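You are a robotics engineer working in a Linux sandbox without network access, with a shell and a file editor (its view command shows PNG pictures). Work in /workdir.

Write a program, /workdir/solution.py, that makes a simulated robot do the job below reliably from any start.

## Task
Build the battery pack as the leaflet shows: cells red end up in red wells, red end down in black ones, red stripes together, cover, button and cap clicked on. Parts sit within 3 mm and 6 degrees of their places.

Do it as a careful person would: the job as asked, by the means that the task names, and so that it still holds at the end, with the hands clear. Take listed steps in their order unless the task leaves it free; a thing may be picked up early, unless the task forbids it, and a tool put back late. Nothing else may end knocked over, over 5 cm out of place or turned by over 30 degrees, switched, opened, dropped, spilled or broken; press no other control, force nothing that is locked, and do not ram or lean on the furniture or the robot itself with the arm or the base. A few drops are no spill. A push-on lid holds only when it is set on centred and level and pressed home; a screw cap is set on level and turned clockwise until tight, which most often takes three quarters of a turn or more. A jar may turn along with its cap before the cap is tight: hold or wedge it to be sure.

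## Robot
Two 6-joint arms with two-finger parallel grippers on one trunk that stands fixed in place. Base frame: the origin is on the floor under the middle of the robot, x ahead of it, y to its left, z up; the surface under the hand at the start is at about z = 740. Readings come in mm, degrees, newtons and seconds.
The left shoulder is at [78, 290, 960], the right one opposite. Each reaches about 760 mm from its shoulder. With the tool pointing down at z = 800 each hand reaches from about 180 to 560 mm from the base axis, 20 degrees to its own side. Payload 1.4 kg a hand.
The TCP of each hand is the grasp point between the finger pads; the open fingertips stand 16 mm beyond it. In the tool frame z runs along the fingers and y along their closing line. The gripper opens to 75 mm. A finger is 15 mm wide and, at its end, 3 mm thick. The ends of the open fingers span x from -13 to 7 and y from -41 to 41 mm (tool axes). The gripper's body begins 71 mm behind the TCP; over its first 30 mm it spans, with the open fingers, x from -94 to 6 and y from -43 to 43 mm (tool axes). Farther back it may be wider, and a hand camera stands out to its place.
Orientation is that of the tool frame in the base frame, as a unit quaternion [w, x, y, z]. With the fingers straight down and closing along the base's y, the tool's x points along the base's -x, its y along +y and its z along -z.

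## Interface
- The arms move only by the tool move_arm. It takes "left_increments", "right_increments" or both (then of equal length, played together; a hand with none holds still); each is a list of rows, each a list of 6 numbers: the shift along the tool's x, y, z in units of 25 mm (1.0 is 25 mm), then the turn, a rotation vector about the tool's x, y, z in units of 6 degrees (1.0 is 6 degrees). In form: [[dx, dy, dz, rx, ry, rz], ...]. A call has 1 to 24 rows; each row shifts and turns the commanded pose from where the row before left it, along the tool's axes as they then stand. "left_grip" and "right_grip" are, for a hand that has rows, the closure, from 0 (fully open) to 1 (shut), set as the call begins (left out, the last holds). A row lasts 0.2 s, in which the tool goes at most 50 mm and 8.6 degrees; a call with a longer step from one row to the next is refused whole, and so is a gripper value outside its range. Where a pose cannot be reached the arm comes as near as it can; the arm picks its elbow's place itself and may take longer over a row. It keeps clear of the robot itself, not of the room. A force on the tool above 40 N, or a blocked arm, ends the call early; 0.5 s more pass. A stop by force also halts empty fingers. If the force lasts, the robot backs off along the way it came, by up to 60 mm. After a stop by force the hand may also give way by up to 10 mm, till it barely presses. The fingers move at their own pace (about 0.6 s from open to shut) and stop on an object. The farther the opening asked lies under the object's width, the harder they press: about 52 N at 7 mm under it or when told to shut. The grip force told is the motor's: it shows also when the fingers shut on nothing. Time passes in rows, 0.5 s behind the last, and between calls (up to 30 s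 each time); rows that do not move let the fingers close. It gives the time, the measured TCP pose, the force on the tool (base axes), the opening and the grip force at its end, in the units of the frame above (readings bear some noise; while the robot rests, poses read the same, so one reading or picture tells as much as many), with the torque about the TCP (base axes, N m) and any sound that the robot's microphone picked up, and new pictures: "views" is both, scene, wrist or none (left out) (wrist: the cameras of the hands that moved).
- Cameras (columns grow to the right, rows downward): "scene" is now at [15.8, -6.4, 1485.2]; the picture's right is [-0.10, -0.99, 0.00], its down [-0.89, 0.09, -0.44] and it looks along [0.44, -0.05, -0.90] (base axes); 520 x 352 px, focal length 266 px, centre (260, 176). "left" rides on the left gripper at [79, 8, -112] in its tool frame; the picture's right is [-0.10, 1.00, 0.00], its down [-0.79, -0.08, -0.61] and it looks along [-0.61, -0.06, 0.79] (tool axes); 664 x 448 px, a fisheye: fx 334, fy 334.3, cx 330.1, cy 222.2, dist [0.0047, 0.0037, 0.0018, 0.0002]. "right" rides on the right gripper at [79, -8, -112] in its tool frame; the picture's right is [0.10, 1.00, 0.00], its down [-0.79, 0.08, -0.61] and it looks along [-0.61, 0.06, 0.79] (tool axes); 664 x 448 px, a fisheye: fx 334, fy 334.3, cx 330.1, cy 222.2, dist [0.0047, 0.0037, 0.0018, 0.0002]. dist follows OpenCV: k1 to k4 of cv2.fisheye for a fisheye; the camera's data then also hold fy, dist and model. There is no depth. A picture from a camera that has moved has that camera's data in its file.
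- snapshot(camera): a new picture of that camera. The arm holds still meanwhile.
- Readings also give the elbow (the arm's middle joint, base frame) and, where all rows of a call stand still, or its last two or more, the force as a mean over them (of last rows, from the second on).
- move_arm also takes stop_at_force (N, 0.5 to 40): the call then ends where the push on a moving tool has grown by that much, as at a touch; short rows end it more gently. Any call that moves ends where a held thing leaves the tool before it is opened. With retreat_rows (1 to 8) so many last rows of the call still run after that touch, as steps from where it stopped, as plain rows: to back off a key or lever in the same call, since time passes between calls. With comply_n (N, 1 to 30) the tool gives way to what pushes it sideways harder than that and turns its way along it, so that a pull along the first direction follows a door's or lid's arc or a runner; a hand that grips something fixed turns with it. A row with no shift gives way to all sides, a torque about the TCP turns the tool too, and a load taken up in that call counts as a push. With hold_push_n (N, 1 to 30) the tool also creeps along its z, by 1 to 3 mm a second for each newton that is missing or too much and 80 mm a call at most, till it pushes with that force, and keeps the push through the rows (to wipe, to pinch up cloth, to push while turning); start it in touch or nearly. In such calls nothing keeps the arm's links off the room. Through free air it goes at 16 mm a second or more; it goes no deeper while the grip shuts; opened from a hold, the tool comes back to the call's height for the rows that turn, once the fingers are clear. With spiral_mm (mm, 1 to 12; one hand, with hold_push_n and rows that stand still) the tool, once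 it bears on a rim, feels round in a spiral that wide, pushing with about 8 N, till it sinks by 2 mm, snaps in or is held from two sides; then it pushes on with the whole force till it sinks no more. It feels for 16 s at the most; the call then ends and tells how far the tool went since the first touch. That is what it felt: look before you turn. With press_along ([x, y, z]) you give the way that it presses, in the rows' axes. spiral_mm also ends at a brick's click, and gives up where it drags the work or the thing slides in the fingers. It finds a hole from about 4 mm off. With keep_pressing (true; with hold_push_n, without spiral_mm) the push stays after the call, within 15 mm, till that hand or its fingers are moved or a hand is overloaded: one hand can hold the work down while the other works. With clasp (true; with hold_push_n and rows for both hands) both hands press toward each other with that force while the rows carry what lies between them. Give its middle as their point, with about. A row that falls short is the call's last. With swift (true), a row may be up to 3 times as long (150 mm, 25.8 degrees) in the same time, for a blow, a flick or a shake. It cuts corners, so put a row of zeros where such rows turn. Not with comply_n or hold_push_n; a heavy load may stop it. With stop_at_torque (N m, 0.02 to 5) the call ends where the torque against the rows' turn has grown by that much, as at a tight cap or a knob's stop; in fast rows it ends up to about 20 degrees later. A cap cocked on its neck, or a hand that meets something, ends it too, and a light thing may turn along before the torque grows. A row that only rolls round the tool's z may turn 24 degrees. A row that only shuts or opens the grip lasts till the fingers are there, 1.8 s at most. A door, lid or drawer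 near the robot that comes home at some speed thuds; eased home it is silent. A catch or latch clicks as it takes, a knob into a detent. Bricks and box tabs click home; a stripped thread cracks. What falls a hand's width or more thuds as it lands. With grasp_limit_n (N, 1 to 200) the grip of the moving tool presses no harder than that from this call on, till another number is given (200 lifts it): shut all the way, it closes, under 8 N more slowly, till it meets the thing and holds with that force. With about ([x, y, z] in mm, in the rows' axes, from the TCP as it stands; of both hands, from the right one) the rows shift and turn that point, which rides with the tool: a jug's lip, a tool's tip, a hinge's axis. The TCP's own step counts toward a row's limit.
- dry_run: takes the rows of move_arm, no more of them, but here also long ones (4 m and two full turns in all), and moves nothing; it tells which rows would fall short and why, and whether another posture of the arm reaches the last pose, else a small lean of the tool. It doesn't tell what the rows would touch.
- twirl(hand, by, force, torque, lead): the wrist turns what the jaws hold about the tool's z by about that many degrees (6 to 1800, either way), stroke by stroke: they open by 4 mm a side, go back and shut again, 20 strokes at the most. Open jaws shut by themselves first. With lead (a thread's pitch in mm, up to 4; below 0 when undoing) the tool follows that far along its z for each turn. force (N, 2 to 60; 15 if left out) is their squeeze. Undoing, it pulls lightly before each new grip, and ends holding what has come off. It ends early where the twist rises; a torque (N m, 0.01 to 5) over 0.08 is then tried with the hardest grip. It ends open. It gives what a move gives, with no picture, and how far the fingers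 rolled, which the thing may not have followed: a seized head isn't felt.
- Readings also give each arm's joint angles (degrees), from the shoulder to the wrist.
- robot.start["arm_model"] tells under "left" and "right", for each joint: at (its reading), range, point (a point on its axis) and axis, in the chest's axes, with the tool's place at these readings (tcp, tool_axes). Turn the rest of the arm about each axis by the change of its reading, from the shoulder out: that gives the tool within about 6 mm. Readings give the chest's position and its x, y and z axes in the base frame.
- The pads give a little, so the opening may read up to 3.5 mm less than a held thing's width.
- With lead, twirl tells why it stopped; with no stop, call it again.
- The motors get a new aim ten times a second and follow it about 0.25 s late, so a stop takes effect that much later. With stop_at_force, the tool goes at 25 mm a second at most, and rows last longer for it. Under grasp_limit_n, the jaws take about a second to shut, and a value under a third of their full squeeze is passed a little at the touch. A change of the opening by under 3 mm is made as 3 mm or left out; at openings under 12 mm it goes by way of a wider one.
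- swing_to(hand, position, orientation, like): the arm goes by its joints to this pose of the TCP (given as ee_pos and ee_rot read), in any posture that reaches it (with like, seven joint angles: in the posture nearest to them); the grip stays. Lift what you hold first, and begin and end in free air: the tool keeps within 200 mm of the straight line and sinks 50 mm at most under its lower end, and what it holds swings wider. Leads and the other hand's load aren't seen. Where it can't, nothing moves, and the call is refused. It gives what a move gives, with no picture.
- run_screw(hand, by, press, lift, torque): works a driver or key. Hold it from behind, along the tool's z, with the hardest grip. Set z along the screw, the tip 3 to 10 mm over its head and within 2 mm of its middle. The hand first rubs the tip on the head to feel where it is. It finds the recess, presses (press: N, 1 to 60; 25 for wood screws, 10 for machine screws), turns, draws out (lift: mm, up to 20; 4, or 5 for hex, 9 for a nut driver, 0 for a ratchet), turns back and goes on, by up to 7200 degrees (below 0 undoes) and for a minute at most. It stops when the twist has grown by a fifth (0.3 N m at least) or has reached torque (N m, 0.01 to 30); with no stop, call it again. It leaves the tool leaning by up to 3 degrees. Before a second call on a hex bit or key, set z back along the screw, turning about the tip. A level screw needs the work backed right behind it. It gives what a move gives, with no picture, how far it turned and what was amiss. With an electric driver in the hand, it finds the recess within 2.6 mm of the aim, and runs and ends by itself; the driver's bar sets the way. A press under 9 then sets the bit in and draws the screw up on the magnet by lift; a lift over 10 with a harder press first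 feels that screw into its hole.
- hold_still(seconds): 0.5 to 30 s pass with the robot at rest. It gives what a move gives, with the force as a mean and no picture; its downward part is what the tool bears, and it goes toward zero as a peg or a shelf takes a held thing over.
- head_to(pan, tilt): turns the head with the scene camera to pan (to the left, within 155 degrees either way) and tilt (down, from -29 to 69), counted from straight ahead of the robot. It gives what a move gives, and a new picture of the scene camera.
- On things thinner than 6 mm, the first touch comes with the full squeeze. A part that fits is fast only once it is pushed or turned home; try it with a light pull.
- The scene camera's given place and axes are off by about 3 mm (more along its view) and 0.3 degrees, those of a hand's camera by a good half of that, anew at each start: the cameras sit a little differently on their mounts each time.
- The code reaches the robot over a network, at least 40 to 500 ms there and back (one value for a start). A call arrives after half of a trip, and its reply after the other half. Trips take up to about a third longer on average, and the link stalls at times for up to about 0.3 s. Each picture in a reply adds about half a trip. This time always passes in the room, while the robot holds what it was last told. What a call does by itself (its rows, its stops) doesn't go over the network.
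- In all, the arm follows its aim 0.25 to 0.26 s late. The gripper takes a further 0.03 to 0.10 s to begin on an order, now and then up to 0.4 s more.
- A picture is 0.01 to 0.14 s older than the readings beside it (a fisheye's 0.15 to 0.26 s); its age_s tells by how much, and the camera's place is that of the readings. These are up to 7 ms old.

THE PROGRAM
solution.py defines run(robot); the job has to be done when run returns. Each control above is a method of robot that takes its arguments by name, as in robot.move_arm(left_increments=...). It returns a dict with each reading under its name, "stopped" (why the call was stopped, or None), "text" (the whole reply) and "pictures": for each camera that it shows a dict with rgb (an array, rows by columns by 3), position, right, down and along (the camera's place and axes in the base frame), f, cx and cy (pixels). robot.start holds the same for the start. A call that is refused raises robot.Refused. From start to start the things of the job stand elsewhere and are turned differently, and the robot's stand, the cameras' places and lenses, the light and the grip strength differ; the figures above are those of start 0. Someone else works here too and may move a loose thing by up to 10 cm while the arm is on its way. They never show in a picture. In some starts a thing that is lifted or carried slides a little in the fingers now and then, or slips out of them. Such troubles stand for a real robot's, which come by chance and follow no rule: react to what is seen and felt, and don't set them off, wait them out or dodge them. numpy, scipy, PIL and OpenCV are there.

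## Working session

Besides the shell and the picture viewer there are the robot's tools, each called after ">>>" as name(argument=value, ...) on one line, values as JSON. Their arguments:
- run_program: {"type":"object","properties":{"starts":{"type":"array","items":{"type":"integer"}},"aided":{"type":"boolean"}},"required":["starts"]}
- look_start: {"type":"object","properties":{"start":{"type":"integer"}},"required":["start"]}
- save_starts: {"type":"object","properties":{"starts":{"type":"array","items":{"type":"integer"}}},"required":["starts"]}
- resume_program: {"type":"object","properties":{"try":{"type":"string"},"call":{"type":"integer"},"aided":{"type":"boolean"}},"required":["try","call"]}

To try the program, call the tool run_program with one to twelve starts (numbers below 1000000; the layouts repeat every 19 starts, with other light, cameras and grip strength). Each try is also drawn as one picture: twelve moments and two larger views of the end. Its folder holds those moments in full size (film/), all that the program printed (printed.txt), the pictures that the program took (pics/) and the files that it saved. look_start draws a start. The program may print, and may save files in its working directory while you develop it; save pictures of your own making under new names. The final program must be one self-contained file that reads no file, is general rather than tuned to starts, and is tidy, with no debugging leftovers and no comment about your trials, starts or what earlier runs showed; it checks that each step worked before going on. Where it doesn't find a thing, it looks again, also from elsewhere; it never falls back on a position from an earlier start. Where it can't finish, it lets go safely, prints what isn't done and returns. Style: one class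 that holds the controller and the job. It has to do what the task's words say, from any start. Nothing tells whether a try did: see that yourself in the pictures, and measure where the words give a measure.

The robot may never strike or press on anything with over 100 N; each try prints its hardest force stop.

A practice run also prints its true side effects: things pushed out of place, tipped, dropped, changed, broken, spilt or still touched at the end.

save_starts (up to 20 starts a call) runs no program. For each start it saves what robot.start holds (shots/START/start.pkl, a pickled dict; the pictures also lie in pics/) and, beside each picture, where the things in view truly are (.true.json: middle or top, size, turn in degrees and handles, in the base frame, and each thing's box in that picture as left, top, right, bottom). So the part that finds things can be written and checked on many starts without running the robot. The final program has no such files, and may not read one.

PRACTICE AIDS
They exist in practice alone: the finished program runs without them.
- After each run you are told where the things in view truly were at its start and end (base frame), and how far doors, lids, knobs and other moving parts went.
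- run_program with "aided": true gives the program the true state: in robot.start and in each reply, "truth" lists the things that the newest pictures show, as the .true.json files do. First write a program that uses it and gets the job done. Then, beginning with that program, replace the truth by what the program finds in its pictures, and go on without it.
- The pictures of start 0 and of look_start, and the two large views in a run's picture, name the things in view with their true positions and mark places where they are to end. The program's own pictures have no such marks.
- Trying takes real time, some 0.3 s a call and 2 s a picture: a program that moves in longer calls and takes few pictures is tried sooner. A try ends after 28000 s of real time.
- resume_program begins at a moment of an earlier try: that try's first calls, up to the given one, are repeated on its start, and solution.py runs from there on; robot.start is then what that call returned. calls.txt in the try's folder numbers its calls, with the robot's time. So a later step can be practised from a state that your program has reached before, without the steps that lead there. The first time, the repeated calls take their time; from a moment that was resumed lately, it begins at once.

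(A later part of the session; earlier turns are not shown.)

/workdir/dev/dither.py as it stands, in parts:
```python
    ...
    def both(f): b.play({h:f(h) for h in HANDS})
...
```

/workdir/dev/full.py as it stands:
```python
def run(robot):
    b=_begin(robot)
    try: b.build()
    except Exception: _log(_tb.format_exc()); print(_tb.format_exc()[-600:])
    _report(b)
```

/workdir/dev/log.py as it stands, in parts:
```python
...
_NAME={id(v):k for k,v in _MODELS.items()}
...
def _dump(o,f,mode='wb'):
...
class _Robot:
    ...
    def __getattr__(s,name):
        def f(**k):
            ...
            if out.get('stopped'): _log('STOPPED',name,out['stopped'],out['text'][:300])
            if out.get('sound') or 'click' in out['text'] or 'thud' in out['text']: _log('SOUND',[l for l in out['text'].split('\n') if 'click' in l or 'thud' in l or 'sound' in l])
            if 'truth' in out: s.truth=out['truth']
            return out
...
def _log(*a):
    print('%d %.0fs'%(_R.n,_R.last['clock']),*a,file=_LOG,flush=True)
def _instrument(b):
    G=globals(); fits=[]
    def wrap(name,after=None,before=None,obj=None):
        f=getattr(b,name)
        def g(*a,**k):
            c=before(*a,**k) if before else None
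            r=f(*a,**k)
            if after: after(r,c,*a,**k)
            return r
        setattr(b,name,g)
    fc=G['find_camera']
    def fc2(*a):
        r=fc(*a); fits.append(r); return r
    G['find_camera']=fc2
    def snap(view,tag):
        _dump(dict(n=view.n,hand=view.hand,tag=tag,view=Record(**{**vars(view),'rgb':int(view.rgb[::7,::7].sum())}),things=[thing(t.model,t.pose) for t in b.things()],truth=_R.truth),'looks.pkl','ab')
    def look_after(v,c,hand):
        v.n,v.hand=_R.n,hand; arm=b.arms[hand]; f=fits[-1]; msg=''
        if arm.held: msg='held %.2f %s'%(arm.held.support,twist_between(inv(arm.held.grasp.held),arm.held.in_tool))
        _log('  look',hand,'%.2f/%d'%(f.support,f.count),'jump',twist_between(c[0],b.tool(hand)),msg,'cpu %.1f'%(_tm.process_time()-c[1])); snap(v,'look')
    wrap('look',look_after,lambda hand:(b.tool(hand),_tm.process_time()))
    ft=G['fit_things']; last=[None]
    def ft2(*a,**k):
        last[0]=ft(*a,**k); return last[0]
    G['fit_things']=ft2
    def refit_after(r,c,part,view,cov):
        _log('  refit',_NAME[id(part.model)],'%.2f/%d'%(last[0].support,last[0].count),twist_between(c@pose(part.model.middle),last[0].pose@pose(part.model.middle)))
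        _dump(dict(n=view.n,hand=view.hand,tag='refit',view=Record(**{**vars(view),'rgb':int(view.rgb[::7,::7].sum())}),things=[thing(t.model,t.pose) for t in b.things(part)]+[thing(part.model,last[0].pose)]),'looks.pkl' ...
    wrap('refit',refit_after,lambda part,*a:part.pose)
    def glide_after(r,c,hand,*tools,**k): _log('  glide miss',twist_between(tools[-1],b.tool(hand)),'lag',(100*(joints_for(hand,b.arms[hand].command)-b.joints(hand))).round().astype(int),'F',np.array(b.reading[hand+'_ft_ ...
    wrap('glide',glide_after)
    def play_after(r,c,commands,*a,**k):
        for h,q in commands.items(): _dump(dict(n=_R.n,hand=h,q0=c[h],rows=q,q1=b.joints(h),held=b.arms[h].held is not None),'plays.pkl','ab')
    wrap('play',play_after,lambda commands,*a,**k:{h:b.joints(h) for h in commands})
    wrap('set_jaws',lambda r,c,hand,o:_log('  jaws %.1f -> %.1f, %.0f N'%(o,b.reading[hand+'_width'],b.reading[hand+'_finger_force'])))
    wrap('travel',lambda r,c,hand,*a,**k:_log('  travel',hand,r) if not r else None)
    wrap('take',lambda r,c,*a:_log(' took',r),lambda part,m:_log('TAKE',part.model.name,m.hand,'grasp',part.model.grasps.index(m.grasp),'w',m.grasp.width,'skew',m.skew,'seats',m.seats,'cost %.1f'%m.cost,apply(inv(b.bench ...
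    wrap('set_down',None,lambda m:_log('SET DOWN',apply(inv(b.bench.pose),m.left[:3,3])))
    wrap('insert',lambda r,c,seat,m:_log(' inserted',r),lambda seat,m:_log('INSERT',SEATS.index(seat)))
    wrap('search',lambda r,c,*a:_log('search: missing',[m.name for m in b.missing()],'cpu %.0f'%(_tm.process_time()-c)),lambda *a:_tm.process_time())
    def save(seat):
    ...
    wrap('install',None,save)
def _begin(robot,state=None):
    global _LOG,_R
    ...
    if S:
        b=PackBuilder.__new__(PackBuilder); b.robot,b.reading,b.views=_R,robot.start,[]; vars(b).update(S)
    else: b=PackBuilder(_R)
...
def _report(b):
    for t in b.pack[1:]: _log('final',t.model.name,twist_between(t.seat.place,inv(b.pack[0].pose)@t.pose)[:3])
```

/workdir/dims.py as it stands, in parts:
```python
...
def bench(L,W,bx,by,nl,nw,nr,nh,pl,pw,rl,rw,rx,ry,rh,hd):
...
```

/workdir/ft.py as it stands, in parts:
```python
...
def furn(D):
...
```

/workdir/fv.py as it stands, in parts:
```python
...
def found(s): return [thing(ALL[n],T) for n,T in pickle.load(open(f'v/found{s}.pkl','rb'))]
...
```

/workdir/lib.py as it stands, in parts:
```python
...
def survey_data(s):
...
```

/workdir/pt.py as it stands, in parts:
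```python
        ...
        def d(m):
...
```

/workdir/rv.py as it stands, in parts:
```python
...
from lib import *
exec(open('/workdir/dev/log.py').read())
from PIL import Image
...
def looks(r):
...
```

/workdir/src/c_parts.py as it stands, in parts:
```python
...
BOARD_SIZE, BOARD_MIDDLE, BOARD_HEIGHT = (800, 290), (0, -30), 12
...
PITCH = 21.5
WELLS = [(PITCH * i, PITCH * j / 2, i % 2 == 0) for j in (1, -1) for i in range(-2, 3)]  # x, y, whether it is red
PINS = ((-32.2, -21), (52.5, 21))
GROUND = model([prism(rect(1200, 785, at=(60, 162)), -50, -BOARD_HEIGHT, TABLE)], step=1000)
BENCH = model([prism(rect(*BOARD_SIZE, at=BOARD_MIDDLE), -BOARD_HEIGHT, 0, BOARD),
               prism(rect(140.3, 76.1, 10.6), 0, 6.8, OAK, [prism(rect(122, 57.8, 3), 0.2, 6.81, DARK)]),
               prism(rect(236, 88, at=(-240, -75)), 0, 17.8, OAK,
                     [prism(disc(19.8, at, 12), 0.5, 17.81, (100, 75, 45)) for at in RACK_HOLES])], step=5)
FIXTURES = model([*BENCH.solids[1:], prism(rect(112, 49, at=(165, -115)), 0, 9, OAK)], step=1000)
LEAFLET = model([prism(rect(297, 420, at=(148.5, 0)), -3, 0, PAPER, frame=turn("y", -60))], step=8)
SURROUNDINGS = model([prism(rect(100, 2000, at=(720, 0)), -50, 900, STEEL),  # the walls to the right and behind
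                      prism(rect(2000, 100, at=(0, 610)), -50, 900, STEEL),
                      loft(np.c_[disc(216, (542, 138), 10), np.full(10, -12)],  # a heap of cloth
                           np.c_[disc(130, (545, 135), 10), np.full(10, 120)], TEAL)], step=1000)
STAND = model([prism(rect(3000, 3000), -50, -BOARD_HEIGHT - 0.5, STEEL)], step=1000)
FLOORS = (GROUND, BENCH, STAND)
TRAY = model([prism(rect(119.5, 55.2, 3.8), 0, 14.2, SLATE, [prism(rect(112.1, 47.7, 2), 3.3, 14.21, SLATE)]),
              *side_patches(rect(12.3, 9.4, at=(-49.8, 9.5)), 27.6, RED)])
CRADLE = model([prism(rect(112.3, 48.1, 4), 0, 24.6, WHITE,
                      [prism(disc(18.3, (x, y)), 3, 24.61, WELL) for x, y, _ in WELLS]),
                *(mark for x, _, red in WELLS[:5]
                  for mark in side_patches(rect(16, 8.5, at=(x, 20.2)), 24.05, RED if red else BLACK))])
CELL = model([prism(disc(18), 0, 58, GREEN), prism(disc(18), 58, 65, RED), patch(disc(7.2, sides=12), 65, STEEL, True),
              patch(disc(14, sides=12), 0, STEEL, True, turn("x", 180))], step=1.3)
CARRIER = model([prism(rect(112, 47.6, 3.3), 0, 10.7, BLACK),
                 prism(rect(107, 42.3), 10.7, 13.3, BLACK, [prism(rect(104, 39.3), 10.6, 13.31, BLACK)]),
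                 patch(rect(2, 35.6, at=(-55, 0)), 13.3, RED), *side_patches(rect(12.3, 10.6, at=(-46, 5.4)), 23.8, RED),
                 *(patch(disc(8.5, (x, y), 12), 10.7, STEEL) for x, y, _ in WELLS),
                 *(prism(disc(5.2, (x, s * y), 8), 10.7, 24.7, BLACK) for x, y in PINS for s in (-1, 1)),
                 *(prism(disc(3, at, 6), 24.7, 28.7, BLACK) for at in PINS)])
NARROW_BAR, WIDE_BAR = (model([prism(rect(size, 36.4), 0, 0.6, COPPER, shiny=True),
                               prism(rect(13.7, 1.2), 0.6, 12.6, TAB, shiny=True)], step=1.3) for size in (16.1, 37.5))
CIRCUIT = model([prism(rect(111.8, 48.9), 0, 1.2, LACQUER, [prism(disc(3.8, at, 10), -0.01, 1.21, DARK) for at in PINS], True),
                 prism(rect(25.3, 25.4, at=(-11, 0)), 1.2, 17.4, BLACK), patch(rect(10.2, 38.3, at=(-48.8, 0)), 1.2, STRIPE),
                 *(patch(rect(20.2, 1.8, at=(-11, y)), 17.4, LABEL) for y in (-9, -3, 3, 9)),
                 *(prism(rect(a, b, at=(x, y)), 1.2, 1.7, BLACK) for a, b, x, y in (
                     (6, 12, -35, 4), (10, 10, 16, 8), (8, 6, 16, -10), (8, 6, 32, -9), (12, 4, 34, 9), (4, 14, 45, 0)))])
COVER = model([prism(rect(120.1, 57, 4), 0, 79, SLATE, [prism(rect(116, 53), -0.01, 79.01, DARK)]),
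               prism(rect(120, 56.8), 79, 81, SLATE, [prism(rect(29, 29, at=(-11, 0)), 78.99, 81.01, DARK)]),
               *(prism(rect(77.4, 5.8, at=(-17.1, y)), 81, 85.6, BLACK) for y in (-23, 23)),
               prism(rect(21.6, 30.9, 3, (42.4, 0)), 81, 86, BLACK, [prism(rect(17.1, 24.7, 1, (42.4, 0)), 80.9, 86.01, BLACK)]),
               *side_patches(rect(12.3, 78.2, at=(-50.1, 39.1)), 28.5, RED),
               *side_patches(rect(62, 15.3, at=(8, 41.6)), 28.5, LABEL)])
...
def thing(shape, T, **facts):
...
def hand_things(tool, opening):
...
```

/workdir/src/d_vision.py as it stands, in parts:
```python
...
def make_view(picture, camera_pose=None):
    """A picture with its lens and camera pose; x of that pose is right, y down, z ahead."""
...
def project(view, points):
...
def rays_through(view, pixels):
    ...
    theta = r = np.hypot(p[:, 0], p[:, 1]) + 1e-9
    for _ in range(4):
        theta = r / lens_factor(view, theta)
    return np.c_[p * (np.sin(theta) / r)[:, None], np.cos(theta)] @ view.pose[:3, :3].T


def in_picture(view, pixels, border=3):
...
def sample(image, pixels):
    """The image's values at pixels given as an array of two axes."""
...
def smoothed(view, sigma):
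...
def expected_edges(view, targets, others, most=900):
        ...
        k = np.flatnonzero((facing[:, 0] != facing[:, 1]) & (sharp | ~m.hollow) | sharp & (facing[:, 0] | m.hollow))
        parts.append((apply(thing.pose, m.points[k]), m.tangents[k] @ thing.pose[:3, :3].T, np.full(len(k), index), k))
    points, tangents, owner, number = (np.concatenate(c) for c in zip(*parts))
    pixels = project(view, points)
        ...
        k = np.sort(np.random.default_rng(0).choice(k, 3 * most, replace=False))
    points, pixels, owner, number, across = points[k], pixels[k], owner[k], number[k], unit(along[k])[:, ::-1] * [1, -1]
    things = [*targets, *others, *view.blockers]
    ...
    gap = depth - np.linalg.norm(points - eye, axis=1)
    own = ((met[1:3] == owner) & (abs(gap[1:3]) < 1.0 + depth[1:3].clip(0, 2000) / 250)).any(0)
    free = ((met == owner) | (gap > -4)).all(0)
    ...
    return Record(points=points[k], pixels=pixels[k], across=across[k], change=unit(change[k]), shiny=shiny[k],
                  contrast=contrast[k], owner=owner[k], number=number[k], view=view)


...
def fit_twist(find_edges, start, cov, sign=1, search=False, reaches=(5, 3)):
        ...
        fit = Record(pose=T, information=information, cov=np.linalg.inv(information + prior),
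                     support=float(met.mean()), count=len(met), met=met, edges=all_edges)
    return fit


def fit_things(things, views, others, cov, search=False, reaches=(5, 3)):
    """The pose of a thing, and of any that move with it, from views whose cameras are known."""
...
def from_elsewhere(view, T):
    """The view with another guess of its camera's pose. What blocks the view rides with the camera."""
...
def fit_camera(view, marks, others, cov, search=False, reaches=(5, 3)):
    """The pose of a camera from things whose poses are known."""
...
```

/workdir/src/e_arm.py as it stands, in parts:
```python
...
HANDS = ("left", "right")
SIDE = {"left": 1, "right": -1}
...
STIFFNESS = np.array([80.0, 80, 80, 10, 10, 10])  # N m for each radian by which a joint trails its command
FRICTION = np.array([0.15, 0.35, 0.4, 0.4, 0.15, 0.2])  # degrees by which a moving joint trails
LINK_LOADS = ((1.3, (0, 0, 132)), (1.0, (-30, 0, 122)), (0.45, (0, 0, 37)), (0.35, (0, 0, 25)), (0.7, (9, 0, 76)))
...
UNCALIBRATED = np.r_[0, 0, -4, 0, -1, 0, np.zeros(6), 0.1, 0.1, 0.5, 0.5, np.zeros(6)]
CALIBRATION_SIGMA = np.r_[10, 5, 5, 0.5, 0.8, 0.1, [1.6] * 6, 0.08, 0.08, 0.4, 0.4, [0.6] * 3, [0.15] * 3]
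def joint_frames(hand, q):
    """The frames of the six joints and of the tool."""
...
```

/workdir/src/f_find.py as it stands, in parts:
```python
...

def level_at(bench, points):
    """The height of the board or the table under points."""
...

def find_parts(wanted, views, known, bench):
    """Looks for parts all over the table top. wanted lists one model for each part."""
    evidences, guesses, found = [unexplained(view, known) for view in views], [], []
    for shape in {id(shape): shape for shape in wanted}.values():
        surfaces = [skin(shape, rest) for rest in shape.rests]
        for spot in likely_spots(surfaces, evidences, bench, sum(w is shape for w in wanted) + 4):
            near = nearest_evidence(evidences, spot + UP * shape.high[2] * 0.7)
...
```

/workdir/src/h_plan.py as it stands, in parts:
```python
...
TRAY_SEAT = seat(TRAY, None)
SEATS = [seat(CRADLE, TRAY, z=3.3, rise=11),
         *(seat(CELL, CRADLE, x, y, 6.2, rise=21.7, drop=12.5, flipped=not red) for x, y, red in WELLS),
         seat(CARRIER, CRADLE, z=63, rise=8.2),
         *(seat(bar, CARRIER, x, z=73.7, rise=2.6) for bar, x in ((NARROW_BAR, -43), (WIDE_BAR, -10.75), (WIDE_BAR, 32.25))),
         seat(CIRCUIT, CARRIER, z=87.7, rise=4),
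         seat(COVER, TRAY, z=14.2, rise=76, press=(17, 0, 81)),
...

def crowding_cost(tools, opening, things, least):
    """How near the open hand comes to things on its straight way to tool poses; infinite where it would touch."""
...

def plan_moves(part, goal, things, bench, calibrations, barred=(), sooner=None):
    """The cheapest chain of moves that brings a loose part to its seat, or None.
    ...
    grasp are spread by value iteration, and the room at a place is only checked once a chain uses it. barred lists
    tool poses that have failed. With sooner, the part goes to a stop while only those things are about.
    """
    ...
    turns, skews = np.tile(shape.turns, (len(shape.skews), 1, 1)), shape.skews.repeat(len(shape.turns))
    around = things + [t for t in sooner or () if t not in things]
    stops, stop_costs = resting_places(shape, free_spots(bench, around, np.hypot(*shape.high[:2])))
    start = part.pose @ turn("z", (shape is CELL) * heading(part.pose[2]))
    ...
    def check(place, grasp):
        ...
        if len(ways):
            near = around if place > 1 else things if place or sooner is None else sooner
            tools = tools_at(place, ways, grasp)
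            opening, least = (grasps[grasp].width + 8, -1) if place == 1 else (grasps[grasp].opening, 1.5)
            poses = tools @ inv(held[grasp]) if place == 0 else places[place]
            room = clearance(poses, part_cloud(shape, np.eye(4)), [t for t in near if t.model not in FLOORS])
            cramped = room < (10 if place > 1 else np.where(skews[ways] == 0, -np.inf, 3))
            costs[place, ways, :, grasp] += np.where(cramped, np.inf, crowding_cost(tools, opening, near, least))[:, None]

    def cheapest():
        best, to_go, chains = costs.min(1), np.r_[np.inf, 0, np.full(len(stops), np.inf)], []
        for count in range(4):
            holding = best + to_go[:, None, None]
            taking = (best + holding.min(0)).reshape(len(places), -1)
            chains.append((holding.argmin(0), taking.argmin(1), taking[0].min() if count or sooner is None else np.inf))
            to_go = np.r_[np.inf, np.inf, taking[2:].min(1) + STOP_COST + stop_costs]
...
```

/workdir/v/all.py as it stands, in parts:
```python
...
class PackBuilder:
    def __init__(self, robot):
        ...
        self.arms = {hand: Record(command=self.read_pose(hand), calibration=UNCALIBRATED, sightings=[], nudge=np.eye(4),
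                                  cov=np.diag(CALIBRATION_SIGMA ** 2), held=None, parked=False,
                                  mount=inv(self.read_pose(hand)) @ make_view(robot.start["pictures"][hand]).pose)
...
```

```bash
cd /workdir
python - <<'E'
import re
def sub(f,a,b,n=1):
    s=open(f).read(); assert s.count(a)>=1,(f,a); open(f,'w').write(s.replace(a,b) if n==0 else s.replace(a,b,n))
# silhouettes of round things
sub('src/d_vision.py','''np.full(len(k), index), k))
    points, tangents, owner, number = (''','''np.full(len(k), index), sharp[k]))
    points, tangents, owner, sharp = (''')
sub('src/d_vision.py','points, pixels, owner, number, across = points[k], pixels[k], owner[k], number[k], unit','points, pixels, owner, sharp, across = points[k], pixels[k], owner[k], sharp[k], unit')
sub('src/d_vision.py','(abs(gap[1:3]) < 1.0 + depth[1:3].clip(0, 2000) / 250)','(abs(gap[1:3]) < np.where(sharp, 1, 5) + depth[1:3].clip(0, 2000) / 250)')
sub('src/d_vision.py','contrast=contrast[k], owner=owner[k], number=number[k], view=view)','contrast=contrast[k], view=view)')
sub('src/d_vision.py','support=float(met.mean()), count=len(met), met=met, edges=all_edges)','support=float(met.mean()), count=len(met))')
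sub('src/c_parts.py','for j in (1, -1) for i in range(-2, 3)]  # x','for j in (1, -1) for i in range(2, -3, -1)]  # x')
sub('src/h_plan.py','''SEATS = [seat(CRADLE, TRAY, z=3.3, rise=11),
         *(seat(CELL, CRADLE, x, y, 6.2, rise=21.7, drop=12.5, flipped=not red) for x, y, red in WELLS),
         seat(CARRIER, CRADLE, z=63, rise=8.2),
         *(seat(bar, CARRIER, x, z=73.7, rise=2.6) for bar, x in ((NARROW_BAR, -43), (WIDE_BAR, -10.75), (WIDE_BAR, 32.25))),
         seat(CIRCUIT, CARRIER, z=87.7, rise=4),''','''SEATS = [seat(CRADLE, TRAY, z=2.9, rise=11.3),
         *(seat(CELL, CRADLE, x, y, 4.8, rise=22.7, drop=13, flipped=not red) for x, y, red in WELLS),
         seat(CARRIER, CRADLE, z=61.6, rise=8.2),
         *(seat(bar, CARRIER, x, z=72.3, rise=2.6) for bar, x in ((NARROW_BAR, -43), (WIDE_BAR, -10.75), (WIDE_BAR, 32.25))),
         seat(CIRCUIT, CARRIER, z=86.3, rise=4),''')
# planner without early clearing
sub('src/h_plan.py','barred=(), sooner=None):','barred):')
sub('src/h_plan.py','tool poses that have failed. With sooner, the part goes to a stop while only those things are about.','tool poses that have failed.')
sub('src/h_plan.py','''    around = things + [t for t in sooner or () if t not in things]
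    stops, stop_costs = resting_places(shape, free_spots(bench, around,''','''    stops, stop_costs = resting_places(shape, free_spots(bench, things,''')
sub('src/h_plan.py','''            near = around if place > 1 else things if place or sooner is None else sooner
''','')
sub('src/h_plan.py','[t for t in near if t.model not in FLOORS])','[t for t in things if t.model not in FLOORS])')
sub('src/h_plan.py','crowding_cost(tools, opening, near, least)','crowding_cost(tools, opening, things, least)')
sub('src/h_plan.py','        for count in range(4):\n            holding','        for _ in range(4):\n            holding')
sub('src/h_plan.py','taking[0].min() if count or sooner is None else np.inf))','taking[0].min()))')
# presence
sub('src/f_find.py','''def level_at(bench, points):''','''def presence(part, view, others):
    """The share of a part's pixels that look more like it than like what is behind it; nan if too little shows."""
    corners = project(view, apply(part.pose, part.model.corners))
    pixels = np.stack(np.meshgrid(*np.linspace(corners.min(0), corners.max(0), 30).T), -1).reshape(-1, 2)
    pixels = pixels[in_picture(view, pixels)]
    rays, rest = rays_through(view, pixels), [*others, *view.blockers]
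    there, gone = (cast(things, view.pose[:3, 3], rays) for things in ([part, *rest], rest))
    k = np.flatnonzero((there.thing == 0) & (mismatch(tone(there.colour), tone(gone.colour)) > 1.2))
    if len(k) < 60:
        return np.nan
    seen = tone(sample(smoothed(view, 0.6), pixels[None, k]))[0]
    like_it, like_behind = (mismatch(seen, tone(hit.colour[k]), hit.shiny[k]) for hit in (there, gone))
    return np.mean(like_it < like_behind)


def level_at(bench, points):''')
sub('src/f_find.py','''def find_parts(wanted, views, known, bench):
    """Looks for parts all over the table top. wanted lists one model for each part."""''','''def find_parts(wanted, views, known, bench, any_rest=False):
    """Looks for parts all over the table top. wanted lists one model for each part."""''')
sub('src/f_find.py','for rest in shape.rests]\n','for rest in shape.rests + shape.odd_rests * any_rest]\n')
sub('src/e_arm.py','FRICTION = np.array([0.15, 0.35, 0.4, 0.4, 0.15, 0.2])','FRICTION = np.array([0.17, 0.42, 0.3, 0.3, 0.18, 0.22])')
E
cat > src/k_robot.py <<'E'
# ---------------------------------------------------------------- the controller

UNMODELLED = spread(0.6, 0.6, 0.6, 0.2, 0.2, 0.2)
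PARKED = np.array([-25.0, -22, 122, 78, 90, -25])
PADS = (0, 0, TIP - 4)  # where the fingers bear on a part
CIRCLE = np.array([(np.cos(a), np.sin(a), 0) for a in np.radians(np.arange(0, 360, 60))])
WIGGLE = np.vstack([2 * CIRCLE, 3.5 * CIRCLE, np.zeros(3)]) - 4 * UP  # forces that work a part into its seat
OFFSETS = np.vstack([np.zeros((2, 3)), 1.5 * CIRCLE[::2], 2.5 * CIRCLE[1::2]])  # where to aim, try by try


class Setback(Exception):
    """A step has failed; it may be tried in another way."""


class Stuck(Exception):
    """The job cannot go on."""


class PackBuilder:
    def __init__(self, robot):
        self.robot, self.reading = robot, robot.start
        self.arms = {hand: Record(command=self.read_pose(hand), calibration=UNCALIBRATED, sightings=[], nudge=np.eye(4),
                                  cov=np.diag(CALIBRATION_SIGMA ** 2), held=None, parked=False,
                                  mount=inv(self.read_pose(hand)) @ make_view(robot.start["pictures"][hand]).pose)
                     for hand in HANDS}
        self.bench, self.fixtures, self.furniture, self.pack, self.loose = None, None, [], [], []
        self.barred, self.clicks = [], 0

    # ------------------------------------------------------------ readings

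    def read_pose(self, hand):
        w, *vector = self.reading[hand + "_ee_rot"]
        return pose(self.reading[hand + "_ee_pos"], Rotation.from_quat([*vector, w]).as_matrix())

    def joints(self, hand):
        return joints_for(hand, self.read_pose(hand))

    def opening(self, hand):
        return max(0.0, self.reading[hand + "_width"])

    def tool(self, hand):
        """The true pose of the tool."""
        return true_tool(hand, self.arms[hand].calibration, self.joints(hand)) @ self.arms[hand].nudge

    def joints_to(self, hand, tool):
        return readings_for(hand, self.arms[hand].calibration, tool @ inv(self.arms[hand].nudge))

    def things(self, *but):
        return [t for t in self.furniture + self.pack + self.loose if t not in but]

    def obstacles(self, *but):
        return self.things(*but) + [self.fixtures]

    # ------------------------------------------------------------ moving

    def play(self, commands, opening=None, look=False):
        """Sends joint angles, one set for each row, to one hand or both. Tells whether all rows ran."""
        rows = {}
        for hand, joints in commands.items():
            last, rows[hand] = self.arms[hand].command, []
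            for T in tool_at(hand, joints):
                for step in line_between(last, T, 48, 8.3):
                    rows[hand].append((twist_between(np.eye(4), inv(last) @ step) / np.repeat([25, 6], 3), step))
                    last = step
        count = max(map(len, rows.values())) + 2 * look
        for first in range(0, count, 24):
            order = {"views": "wrist" if look and first + 24 >= count else "none"}
            for hand, all_rows in rows.items():
                some = (all_rows + [(np.zeros(6), all_rows[-1][1])] * count)[first:min(first + 24, count)]
                order[hand + "_increments"] = [row.round(6).tolist() for row, _ in some]
                self.arms[hand].command = some[-1][1]
                if opening is not None:
                    order[hand + "_grip"] = float(np.clip(1 - opening / 75, 0, 1))
            self.reading = self.robot.move_arm(**order)
            self.clicks += "click" in self.reading["text"]
            if self.reading["stopped"]:
                for hand in commands:
                    self.anchor(hand)
                return False
        return True

    def anchor(self, hand):
        """Makes the arm's present pose its commanded one."""
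        self.arms[hand].command = self.read_pose(hand)
        try:
            self.reading = self.robot.swing_to(hand=hand, position=self.reading[hand + "_ee_pos"],
                                               orientation=self.reading[hand + "_ee_rot"],
                                               like=self.reading[hand + "_joint angles"])
        except self.robot.Refused:
            pass

    def follow(self, hand, joints, opening=None, look=False):
        """Leads the joints through the given angles, each ahead of its friction."""
        leads = [np.clip((joints_for(hand, self.arms[hand].command) - self.joints(hand)) / FRICTION, -1, 1)]
        for change in np.diff(np.vstack([self.joints(hand), joints]), axis=0):
            leads.append(np.clip(leads[-1] + change / 0.08, -1, 1))
        self.arms[hand].parked = False
        return self.play({hand: joints + FRICTION * leads[1:]}, opening, look)

    def glide(self, hand, *tools, step=8, opening=None, look=False):
        """Moves the tool in straight lines through the given poses."""
        poses = [line_between(a, b, step, step / 2) for a, b in zip((self.tool(hand), *tools), tools)]
        return self.follow(hand, self.joints_to(hand, np.vstack(poses)), opening, look)

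    def push(self, hand, forces, look=False):
        """Bears on what the fingers touch with one force for each row, by commanding the soft joints beyond it."""
        q = self.joints(hand)
        frames = joint_frames(hand, q)
        beyond = np.degrees(torques(hand, frames, apply(frames[-1], PADS), forces) / STIFFNESS)
        return self.play({hand: q + beyond}, look=look)

    def set_jaws(self, hand, opening):
        self.play({hand: joints_for(hand, self.arms[hand].command)[None]}, opening)

    def cloud(self, hand, opening=None):
        held = self.arms[hand].held
        cloud = hand_cloud(max(self.opening(hand), opening or 0))
        return cloud if held is None else np.vstack([cloud, part_cloud(held.model, held.in_tool)])

    def travel(self, hand, joints, opening=None, look=False):
        """Goes through free air to the given joint angles, with the other arm out of the way."""
        other = HANDS[hand == "left"]
        if not self.arms[other].parked and joints is not PARKED:
            self.park(other)
        for _ in range(3):
            path = find_path(hand, self.arms[hand].calibration, self.joints(hand), joints,
                             self.cloud(hand, opening), self.obstacles())
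            if self.follow(hand, paced(path), opening, look):
                if length(tool_at(hand, joints)[:3, 3] - self.read_pose(hand)[:3, 3]) < 12:
                    return True
                self.anchor(hand)
            self.feel_grip(hand)
        return False

    def go_to(self, hand, tool, opening=None):
        """Travels to a tool pose and looks."""
        if not self.travel(hand, self.joints_to(hand, tool), opening, look=True):
            raise Setback("the arm did not get there")
        return self.look(hand)

    def park(self, hand):
        self.travel(hand, PARKED)
        self.arms[hand].parked = True

    # ------------------------------------------------------------ looking

    def picture(self, hand):
        pictures = self.reading["pictures"]
        return pictures.pop(hand) if hand in pictures else self.robot.snapshot(camera=hand)["pictures"][hand]

    def find_mount(self, hand, picture):
        """The fingers in the picture tell how the camera sits on the hand."""
        arm, (*fingers, palm) = self.arms[hand], hand_things(np.eye(4), self.opening(hand))
        cov = spread(0.9, 0.9, 3, 0.03, 0.03, 0.03, axes=arm.mount)
        fit = fit_camera(make_view(picture, arm.mount), fingers, [palm], cov, reaches=(10, 6, 3))
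        arm.mount = fit.pose if fit.support > 0.5 else arm.mount

    def look(self, hand):
        """A picture of the hand's camera. It tells the camera's true pose, and how a part lies in the fingers."""
        arm, q = self.arms[hand], self.joints(hand)
        self.feel_grip(hand)
        view = make_view(self.picture(hand), self.tool(hand) @ arm.mount)
        view.blockers, view.gain = hand_things(self.tool(hand), self.opening(hand)), arm.gain
        if arm.held:
            self.see_grip(hand, view)
        view = from_elsewhere(view, true_tool(hand, arm.calibration, q) @ arm.mount)
        motion = camera_motion(hand, arm.calibration, q, arm.mount)
        marks = [self.bench, *self.pack]
        fit = find_camera(view, marks, self.things(*marks), motion @ arm.cov @ motion.T + UNMODELLED)
        if fit.support > 0.55 and fit.count > 30:
            weight = np.linalg.inv(np.linalg.inv(fit.information + 1e-6 * np.eye(6)) + UNMODELLED)
            arm.sightings.append(Record(q=q, camera=fit.pose, weight=weight))
            arm.calibration, arm.cov = calibrate(hand, arm.calibration, arm.sightings, arm.mount)
            view = from_elsewhere(view, fit.pose)
        arm.nudge = inv(true_tool(hand, arm.calibration, q)) @ view.pose @ inv(arm.mount)
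        balance(view, self.things())
        arm.gain = view.gain
        return view

    def feel_grip(self, hand):
        """The jaws close further when a part slips out."""
        held = self.arms[hand].held
        if held and self.opening(hand) < held.grasp.width - 4.5:
            self.arms[hand].held = None
            raise Setback(f"the {held.model.name} slipped out")

    def see_grip(self, hand, view):
        """Measures the held part's pose in the fingers: it stays as it was unless the picture clearly says otherwise."""
        held, tool, others = self.arms[hand].held, self.tool(hand), self.things()
        part = thing(held.model, tool @ held.in_tool)
        lever = apply(part.pose, part.model.middle) - apply(tool, PADS)
        fit = None
        for scale in (held.doubt, 1.5, 4):
            cov = spread(scale, 0.3 * scale, scale, 0.6 * scale, 2.2 * scale, 0.6 * scale, axes=tool, lever=lever)
            trial = fit_things([part], [view], others, cov, scale > 0.5, (4, 3, 2))
            fit = trial if fit is None or trial.support > fit.support + 0.07 else fit
            if fit.support > 0.72:
                break
        held.support, held.seen = fit.support, presence(thing(held.model, fit.pose), view, others)
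        if held.grasp.width < 4.5 and fit.support < 0.6 and held.seen < 0.4:
            self.arms[hand].held = None
            raise Setback(f"the {held.model.name} is not in the fingers")
        if fit.support > 0.45:
            held.in_tool, held.doubt = inv(tool) @ fit.pose, 0.25
        view.blockers.append(thing(held.model, tool @ held.in_tool))

    def refit(self, part, view, cov):
        """Measures a part's pose anew. Tells whether the picture shows it there."""
        others = self.things(part)
        fit = fit_things([part], [view], others, cov, True, (4, 3, 2))
        shown = fit.support > 0.5 and not presence(thing(part.model, fit.pose), view, others) < 0.55
        part.pose = fit.pose if shown else part.pose
        return shown

    def look_at(self, point, distance=300, hands=HANDS, unlike=()):
        """A picture of a point from where a hand gets easily, and not from where the given views were taken."""
        options = []
        for hand in hands:
            tools, cost = viewpoints(hand, self.arms[hand].mount, point, distance)
            q, eyes = self.joints_to(hand, tools), apply(tools, self.arms[hand].mount[:3, 3])
            cost = cost + np.maximum(0, -SIDE[hand] * point[1] / 40) + 2 * self.arms[hand].parked
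            for view in unlike:
                cost += 12 * np.exp(-(angle_between(eyes - point, view.pose[:3, 3] - point) / 20) ** 2)
            options += [(cost[k], hand, tools[k], q[k]) for k in np.flatnonzero(range_left(q) > 4)]
        for _, hand, tool, q in sorted(options, key=lambda option: option[0]):
            if clearance(tool, hand_cloud(0), self.obstacles()) > 25 and self.travel(hand, q, opening=0, look=True):
                return self.look(hand)
        return None

    # ------------------------------------------------------------ finding

    def find_furniture(self):
        """With both arms aside, the head camera finds the bench and the leaflet."""
        for hand in HANDS:
            self.find_mount(hand, self.reading["pictures"].pop(hand))
        self.play({hand: np.linspace(self.joints(hand), PARKED, 9)[1:] for hand in HANDS})
        for hand in HANDS:
            self.anchor(hand)
            self.arms[hand].parked = True
        for pan, tilt in ((0, 62), (15, 55), (-15, 55), (0, 68), (0, 45)):
            self.reading = self.robot.head_to(pan=pan, tilt=tilt)
            view = make_view(self.reading["pictures"]["scene"])
            fit = find_bench(view, 740 + BOARD_HEIGHT)
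            if fit.support > 0.6:
                break
        else:
            raise Stuck("the bench is not to be seen")
        self.bench, self.fixtures = thing(BENCH, fit.pose), thing(FIXTURES, fit.pose)
        self.pack = [thing(TRAY, fit.pose, seat=TRAY_SEAT, way_round=np.eye(4))]
        self.furniture = [self.bench, thing(LEAFLET, find_leaflet(view, fit.pose).pose),
                          *(thing(shape, fit.pose) for shape in (GROUND, STAND, SURROUNDINGS))]

    def missing(self):
        """The models of the parts whose whereabouts are not known."""
        wanted = [seat.part for seat in SEATS]
        for t in self.pack[1:] + self.loose + [arm.held for arm in self.arms.values() if arm.held]:
            wanted.remove(t.model)
        return wanted

    def gone(self, views, within=330):
        """The loose parts that the views show to be no longer where they were."""
        def shares(part):
            near = [view for view in views if length(view.pose[:3, 3] - part.pose[:3, 3]) < within]
            return [share for share in (presence(part, view, self.things(part)) for view in near) if share >= 0]

        return [part for part in self.loose if np.mean(shares(part) or 1) < 0.45]

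    def search(self, views):
        """Forgets the parts that are gone and looks in the views for the missing ones, the large ones first."""
        gone = self.gone(views, 450)
        self.loose = [part for part in self.loose if part not in gone]
        for group, any_rest in (((COVER, CIRCUIT), False), ((COVER, CIRCUIT, CRADLE, CELL), False),
                                (None, False), (None, False), (None, True)):
            wanted = [shape for shape in self.missing() if group is None or shape in group]
            self.loose += find_parts(wanted, views, self.things(), self.bench.pose, any_rest) if wanted else []

    def search_near(self, point):
        views = []
        while self.missing() and len(views) < 4:
            view = self.look_at(point * (1, 1, 0) + UP * self.bench.pose[2, 3], unlike=views)
            if view is None:
                break
            views.append(view)
            if len(views) > 1:
                self.search(views)

    def search_everywhere(self):
        """Pictures of the whole bench, each half by the hand on its side."""
        spots = ((70, -70), (110, -170), (280, -170), (430, -130), (380, 50), (230, 60), (60, 60))
        views = [self.look_at(apply(self.bench.pose, (-SIDE[hand] * x, y, 0)), hands=[hand]) for hand in HANDS for x, y in spots]
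        self.search([view for view in views if view])

E
sed -i 's/cov=np.diag(CALIBRATION_SIGMA \*\* 2), held=None, parked=False,/cov=np.diag(CALIBRATION_SIGMA ** 2), held=None, parked=False, gain=np.ones(3, np.float32),/' src/k_robot.py
cat > src/l_job.py <<'E'
    # ------------------------------------------------------------ taking and setting down

    def take(self, part, move):
        """Grasps a loose part and lifts it."""
        hand, grasp, part.pose = move.hand, move.grasp, move.taken
        met, _ = stages(grasp, part.pose, move.skew)
        self.barred.append((hand, met))
        view = self.go_to(hand, met @ shift(z=-BACK_OFF), grasp.opening)
        for back, cov in ((20, spread(1.5, 1.5, 0.5, 0.7, 0.7, 2)), (0, spread(0.7, 0.7, 0.3, 0.3, 0.3, 1))):
            gone = [part] * (not self.refit(part, view, cov)) + self.gone([view])
            if gone:
                self.barred.pop()
                self.loose = [t for t in self.loose if t not in gone]
                self.focus = gone[0].pose[:3, 3]
                raise Setback(f"the {gone[0].model.name} is not where it was")
            met, shut = stages(grasp, part.pose, move.skew)
            self.glide(hand, met @ shift(z=-back), step=6 + back / 4, look=back > 0)
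            view = self.look(hand) if back else None
        slip = twist_between(np.eye(4), inv(met) @ self.tool(hand)) * (1, 0, 1, 0, 1, 0)
        self.set_jaws(hand, 0)
        if not -4.5 < self.opening(hand) - grasp.width < 2.5:
            self.set_jaws(hand, grasp.opening)
            self.glide(hand, met @ shift(z=-BACK_OFF), step=12)
            raise Setback(f"the jaws missed the {part.model.name}")
        self.loose.remove(part)
        self.arms[hand].held = Record(model=part.model, in_tool=inv(grasp.held @ moved(np.eye(4), slip)), grasp=grasp, doubt=0.8)
        shut = moved(shut, twist_between(met, met @ moved(np.eye(4), slip)))
        self.glide(hand, shut, shift(z=25) @ shut, look=True)
        self.look(hand)
        self.barred.pop()

    def let_go(self, hand, opening):
        """Eases off and opens the jaws."""
        self.arms[hand].held = None
        self.push(hand, np.zeros((1, 3)))
        self.set_jaws(hand, opening)

    def set_down(self, hand, left):
        """Sets the held part down on the board at a given pose."""
        held = self.arms[hand].held
        met, shut = stages(held.grasp, left)
        rest = shut @ inv(held.grasp.held)
        self.go_to(hand, shift(z=22) @ rest @ inv(held.in_tool))
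        self.glide(hand, shift(z=-2.5) @ rest @ inv(held.in_tool), step=5)
        self.let_go(hand, held.grasp.opening)
        met = self.tool(hand) @ inv(shut) @ met
        self.glide(hand, met, met @ shift(z=-BACK_OFF), step=10, look=True)
        part, self.focus = thing(held.model, left), left[:3, 3]
        if not self.refit(part, self.look(hand), spread(3, 3, 0.5, 1, 1, 4)):
            raise Setback(f"the {part.model.name} did not stay as it was set down")
        self.loose.append(part)

    def put_aside(self, hand):
        """Sets the held part down wherever there is room."""
        held = self.arms[hand].held
        spots = free_spots(self.bench.pose, self.obstacles(), np.hypot(*held.model.high[:2]))
        places, costs = resting_places(held.model, spots)
        tools = np.array([stages(held.grasp, place)[0] for place in places]) @ inv(held.in_tool @ held.grasp.held)
        costs = costs + posture_cost(hand, self.arms[hand].calibration, tools, np.full(len(tools), 25))
        for k in np.argsort(costs)[:np.isfinite(costs).sum()]:
            if np.isfinite(crowding_cost(tools[k, None], held.grasp.opening, self.obstacles(), 1.5)):
                return self.set_down(hand, places[k])
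        raise Stuck(f"there is no room to set the {held.model.name} down")

    # ------------------------------------------------------------ putting parts into the pack

    def place_of(self, seat, view=None):
        """Where a seat is now; with a view, after a new measurement of what it sits on."""
        base = next(t for t in self.pack if t.model is seat.base)
        if view and self.refit(base, view, spread(0.7, 0.7, 0.2, 0.1, 0.1, 0.5)):
            frame = base.pose @ inv(base.seat.place @ base.way_round)
            frame = shift(*frame[:2, 3], self.bench.pose[2, 3]) @ turn("z", heading(frame[:3, 0]))
            for t in self.pack:
                t.pose = frame @ t.seat.place @ t.way_round
        return self.pack[0].pose @ seat.place

    def height_over(self, hand, seat):
        """How far the held part's middle is above where it belongs."""
        carried = self.tool(hand) @ self.arms[hand].held.in_tool
        return (apply(carried, seat.part.middle) - apply(self.place_of(seat), seat.part.middle))[2]

    def lower(self, hand, seat, aim):
        """Lowers the held part toward its seat in short stretches, as far as it goes. Tells whether it is down."""
        height = self.height_over(hand, seat)
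        while True:
            goal = max(height - 16, seat.drop - 3)
            self.glide(hand, aim(height - 2), aim(goal), step=3, look=True)
            self.look(hand)
            height = self.height_over(hand, seat)
            if height > goal + 7 or goal <= seat.drop - 3:
                return height < seat.drop + min(0.4 * seat.rise, 3.5)

    def insert(self, seat, move):
        """Works the held part into its seat, lets go, and checks that it sits."""
        hand, held = move.hand, self.arms[move.hand].held
        way_round = inv(shift(z=seat.drop) @ self.place_of(seat)) @ move.left
        offset, self.focus = OFFSETS[0], move.left[:3, 3]

        def aim(height):
            return pose(offset + height * UP) @ self.place_of(seat) @ way_round @ inv(held.in_tool)

        self.place_of(seat, self.go_to(hand, aim(seat.rise + HOVER)))
        for offset in OFFSETS:
            self.glide(hand, aim(seat.rise + 5), step=4, look=True)
            self.place_of(seat, self.look(hand))
            if self.lower(hand, seat, aim):
                break
            self.push(hand, WIGGLE)
            if self.height_over(hand, seat) < seat.rise - 2 and self.lower(hand, seat, aim):
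                break
            self.glide(hand, aim(seat.rise + 10), step=8)
        else:
            self.barred.append((hand, aim(seat.drop)))
            raise Setback(f"the {seat.part.name} does not go in")
        if seat.press:
            self.push(hand, -np.outer([5, 10, 15, 20, 25, 30, 30, 15, 3], UP), look=True)
            self.look(hand)
        self.let_go(hand, held.grasp.width + 8)
        self.glide(hand, self.tool(hand) @ shift(z=-BACK_OFF), step=10, look=True)
        place = self.place_of(seat) @ way_round
        part = thing(seat.part, place, seat=seat, way_round=way_round)
        if not self.refit(part, self.look(hand), spread(1, 1, 2, 1.5, 1.5, 1.5)):
            raise Setback(f"the {seat.part.name} is not to be seen in its place")
        part.pose = place
        self.pack.append(part)

    def plan(self, seat):
        """The part that is easiest to bring to a seat, with its moves."""
        goal = Record(pose=shift(z=seat.drop) @ self.place_of(seat), rise=seat.rise - seat.drop)
        parts = [t for t in self.loose if t.model is seat.part]
        alike = [t for t in parts if t.pose[2, 2] * goal.pose[2, 2] > 0.5]
        calibrations = {hand: arm.calibration for hand, arm in self.arms.items()}
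        plans = [(part, plan_moves(part, goal, self.obstacles(part), self.bench.pose, calibrations, self.barred))
                 for part in alike or parts]
        return min((plan for plan in plans if plan[1]), key=lambda plan: plan[1][0].cost, default=(None, None))

    def recover(self):
        """Empties the hands and finds what is missing."""
        for hand, arm in self.arms.items():
            if arm.held:
                self.put_aside(hand)
        self.search_near(self.focus)
        if self.missing():
            self.search_everywhere()

    def install(self, seat):
        troubled = False
        for _ in range(8):
            try:
                if troubled:
                    self.recover()
                part, moves = self.plan(seat)
                if part is None:
                    raise Setback(f"no {seat.part.name} can be taken")
                self.focus, troubled = part.pose[:3, 3], False
                self.take(part, moves[0])
                if moves[0].seats:
                    return self.insert(seat, moves[0])
                self.set_down(moves[0].hand, moves[0].left)
            except Setback as setback:
                troubled = True
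                print(setback)
        raise Stuck(f"the {seat.part.name} could not be put in its place")

    def build(self):
        self.find_furniture()
        self.search_everywhere()
        self.focus = self.bench.pose[:3, 3]
        for seat in SEATS:
            self.install(seat)
        for hand in HANDS:
            self.park(hand)


def run(robot):
    PackBuilder(robot).build()
E
python - <<'E'
s=open('/workdir/dev/log.py').read()
a=s.index("def _instrument(b):"); z=s.index("def _begin(")
s=s[:a]+'''def _instrument(b):
    G=globals(); fits=[]; last=[None]; pres=[np.nan]
    def wrap(name,after=None,before=None):
        if not hasattr(b,name): return
        f=getattr(b,name)
        def g(*a,**k):
            c=before(*a,**k) if before else None
            r=f(*a,**k)
            if after: after(r,c,*a,**k)
            return r
        setattr(b,name,g)
    def spy(name,then):
        f=G[name]
        def g(*a,**k):
            r=f(*a,**k); then(r,*a); return r
        G[name]=g
    spy('find_camera',lambda r,*a:fits.append(r)); spy('fit_things',lambda r,*a:last.__setitem__(0,r)); spy('presence',lambda r,*a:pres.__setitem__(0,r))
    def said(s,*a): Exception.__init__(s,*a); _log('SETBACK',*a)
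    Setback.__init__=said; Stuck.__init__=said
    def snap(view,tag,things):
        _dump(dict(n=view.n,hand=view.hand,tag=tag,view=Record(**{**vars(view),'rgb':int(view.rgb[::7,::7].sum())}),things=[thing(t.model,t.pose) for t in things],truth=_R.truth),'looks.pkl','ab')
    def look_after(v,c,hand):
        v.n,v.hand=_R.n,hand; arm=b.arms[hand]; f=fits[-1]; msg=''
        if arm.held: msg='held %.2f/%.2f %s'%(arm.held.support,arm.held.seen,twist_between(inv(arm.held.grasp.held),arm.held.in_tool))
        _log('  look',hand[0],'%.2f/%d'%(f.support,f.count),'jump',twist_between(c[0],b.tool(hand))[:3],msg); snap(v,'look',b.things())
    wrap('look',look_after,lambda hand:(b.tool(hand),_tm.process_time()))
    def refit_after(r,c,part,view,cov,*a):
        _log('  refit',_NAME[id(part.model)],'%.2f/%d/%.2f'%(last[0].support,last[0].count,pres[0]),twist_between(c@pose(part.model.middle),last[0].pose@pose(part.model.middle)),'' if r else 'NOT SHOWN')
        snap(view,'refit',b.things(part)+[thing(part.model,last[0].pose)])
    wrap('refit',refit_after,lambda part,*a:part.pose)
    def force(hand): return np.array(b.reading[hand+'_ft_force']).round().astype(int)
    wrap('glide',lambda r,c,hand,*tools,**k:_log('  glide miss',twist_between(tools[-1],b.tool(hand))[:3],'F',force(hand)))
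    wrap('push',lambda r,c,hand,f,**k:_log('  push %.0f N moved'%length(f).max(),twist_between(c,b.tool(hand)),'F',force(hand)) if length(f).max()>0 else None,lambda hand,*a,**k:b.tool(hand))
    def lower_after(r,c,hand,seat,*a):
        T=b.tool(hand)@b.arms[hand].held.in_tool; _log(' lower',r,'height %.1f'%b.height_over(hand,seat),'off',apply(inv(b.pack[0].pose),apply(T,seat.part.middle))[:2]-apply(seat.place,seat.part.middle)[:2])
    wrap('lower',lower_after)
    def play_after(r,c,commands,*a,**k):
        for h,q in commands.items(): _dump(dict(n=_R.n,hand=h,q0=c[h],rows=q,q1=b.joints(h),held=b.arms[h].held is not None),'plays.pkl','ab')
    wrap('play',play_after,lambda commands,*a,**k:{h:b.joints(h) for h in commands})
    wrap('set_jaws',lambda r,c,hand,o:_log('  jaws %.1f -> %.1f, %.0f N'%(o,b.reading[hand+'_width'],b.reading[hand+'_finger_force'])))
    wrap('travel',lambda r,c,hand,*a,**k:_log('  TRAVEL FAILED',hand) if not r else None)
    wrap('take',None,lambda part,m:_log('TAKE',part.model.name,m.hand,'grasp',part.model.grasps.index(m.grasp),'w',m.grasp.width,'skew',m.skew,'seats',m.seats,'cost %.1f'%m.cost,apply(inv(b.bench.pose),part.pose[:3,3])))
    wrap('set_down',None,lambda hand,left:_log('SET DOWN',apply(inv(b.bench.pose),left[:3,3]),left[2,:3]))
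    wrap('insert',None,lambda seat,m:_log('INSERT',SEATS.index(seat)))
    wrap('search',lambda r,c,*a:_log('search: missing',[m.name for m in b.missing()],'cpu %.0f'%(_tm.process_time()-c)),lambda *a:_tm.process_time())
    def save(seat):
        _dump(dict(n=_R.n,**{k:v for k,v in vars(b).items() if not callable(v) and k not in ('robot','reading')}),'state%d.pkl'%SEATS.index(seat))
        _log('== seat',SEATS.index(seat),seat.part.name)
    wrap('install',None,save)
'''+s[z:]
s=s.replace("b.robot,b.reading,b.views=_R,robot.start,[]","b.robot,b.reading=_R,robot.start")
s=s.replace("    for t in b.pack[1:]: _log('final',t.model.name,twist_between(t.seat.place,inv(b.pack[0].pose)@t.pose)[:3])","    _log('END with',len(b.pack)-1,'parts')")
s=s.replace("_log('SOUND',[l for l in out['text'].split('\\n') if 'click' in l or 'thud' in l or 'sound' in l])","_log('SOUND',out.get('sound'),[l for l in out['text'].split('\\n') if 'click' in l or 'thud' in l or 'sound' in l])")
open('/workdir/dev/log.py','w').write(s)
E
./build.sh dev/log.py dev/full.py; cat pt.py; cat ft.py
```

```text
1816 solution.py
from fv import *
if __name__=='__main__':
  for s in map(int,sys.argv[1:]):
    D=survey_data(s); loose=found(s); b=D['bench']; fur=furn(D)+[thing(FIXTURES,b)]; pack=[]; cal={h:D['arms'][h][0] for h in HANDS}; out=[]; t0=time.time(); tm=0
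    for st in SEATS:
        T=b@st.place; c=[t for t in loose if t.model is st.part]
        part=min(c,key=lambda t:angle_between(t.pose[:3,2],T[:3,2])//45*1000+length(t.pose[:3,3]-T[:3,3]))
        t1=time.time(); loose.remove(part)
        plan=plan_moves(part,Record(pose=shift(z=st.drop)@T,rise=st.rise-st.drop),fur+pack+loose,b,cal); tm=max(tm,time.time()-t1)
        pack.append(thing(st.part,T))
        def d(m):
            a,z=(angle_between(stages(m.grasp,P)[0][:3,2],-UP) for P in (m.taken,m.left))
            return m.hand[0]+('%.0f'%z if abs(a-z)<5 else '%.0f>%.0f'%(a,z))+('w%.0f'%m.grasp.width if st.part in (COVER,CRADLE,CARRIER) and m.grasp.width not in (48,47.6,57) else '')+('s%d'%m.skew if m.skew else '')
        out.append((st.part.name[:3]+':' if st.part is not CELL else '')+('NONE' if plan is None else '+'.join(map(d,plan))+('(%.0f)'%plan[0].cost if plan[0].cost>7 else '')))
    print(s,'%.0fs max %.1f'%(time.time()-t0,tm),' '.join(out),flush=True)
from lib import *
import os
NM={'cell cradle':CRADLE,'lithium cell':CELL,'contact carrier':CARRIER,'narrow bus bar':NARROW_BAR,'wide bus bar':WIDE_BAR,'circuit board':CIRCUIT}
def furn(D):
    b=D['bench']; return [thing(BENCH,b),thing(GROUND,b),thing(LEAFLET,D['leaf']),thing(SURROUNDINGS,b),thing(STAND,b),thing(TRAY,b)]
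if __name__=='__main__':
  for s in map(int,sys.argv[1:]):
    D=survey_data(s); known=furn(D); found=[]; t0=time.time()
    wanted=[]
    for group in ([COVER,CIRCUIT],[CRADLE]+[CELL]*10,[CARRIER,CAP,BUTTON,NARROW_BAR,WIDE_BAR,WIDE_BAR],[]):
        wanted+=group
        if wanted:
            new=find_parts(wanted,D['V'],known+found,D['bench']); found+=new
            for t in new: del wanted[[w is t.model for w in wanted].index(True)]
    pickle.dump([(t.model.name,t.pose) for t in found],open(f'v/found{s}.pkl','wb'))
    msg=[]; tr=[t for t in truth(s) if t['name'] in NM]
    for t in tr:
        m=NM[t['name']]; c=apply(D['fix'],t['centre']); o=[f for f in found if f.model is m]
        if not o: msg.append('MISSING '+m.name); continue
        f=min(o,key=lambda f:length(apply(f.pose,m.middle)-c)); e=apply(f.pose,m.middle)-c; tl=angle_between(f.pose[:3,2],UP)
        dy=0 if m is CELL else (heading(f.pose[:3,0])-t['yaw']+90)%(360 if m in(CARRIER,CIRCUIT) else 180)-90
        if length(e)>2.2 or abs(tl-t['tilt'])>2.5 or abs(dy)>3: msg.append(f"{m.name} e{e} tilt {tl:.0f}/{t['tilt']} dyaw {dy:.0f}")
    print(s,len(found),'%.0fs'%(time.time()-t0),' | '.join(msg))
```

```bash
cd /workdir; sed -i 's/fur+pack+loose,b,cal)/fur+pack+loose,b,cal,[])/' pt.py; cat > t.py <<'E'
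from fv import *
import collections
R=collections.defaultdict(list); A=collections.defaultdict(list); t0=time.time(); n=0
for s in (0,3,7,10,15):
    D=survey_data(s); loose=found(s); fur=furn(D)
    for v in D['V']: balance(v,fur+loose)
    for p in loose:
        o=fur+[t for t in loose if t is not p]
        for v in D['V']:
            if length(v.pose[:3,3]-p.pose[:3,3])<330:
                R[p.model.name].append(presence(p,v,o)); n+=2
                A[p.model.name].append(presence(thing(p.model,shift(45,40)@p.pose),v,o+[p]))
for k in R:
    r=np.array(R[k]); a=np.array(A[k]); print(k,len(r),np.isnan(r).sum(),'there',(100*np.nanpercentile(r,[0,5,25,50])).round(),'absent',(100*np.nanpercentile(a,[50,75,95,100])).round())
print((time.time()-t0)/n)
E
python t.py
```

```text
cover 8 0 there [92. 93. 94. 97.] absent [2. 7. 9. 9.]
circuit board 25 10 there [79. 82. 85. 86.] absent [0. 0. 0. 0.]
cradle 12 1 there [78. 81. 84. 87.] absent [0. 0. 1. 2.]
cell 216 100 there [54. 63. 76. 83.] absent [0. 0. 3. 4.]
contact carrier 8 0 there [94. 94. 95. 96.] absent [0. 1. 3. 3.]
cap 12 6 there [94. 95. 98. 99.] absent [0. 0. 0. 0.]
wide bus bar 22 7 there [ 0.  0.  5. 87.] absent [0. 0. 0. 0.]
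narrow bus bar 9 2 there [ 0.  0. 45. 95.] absent [0. 0. 0. 0.]
button 13 6 there [89. 92. 97. 98.] absent [0. 0. 0. 0.]
0.006502967981191782
```

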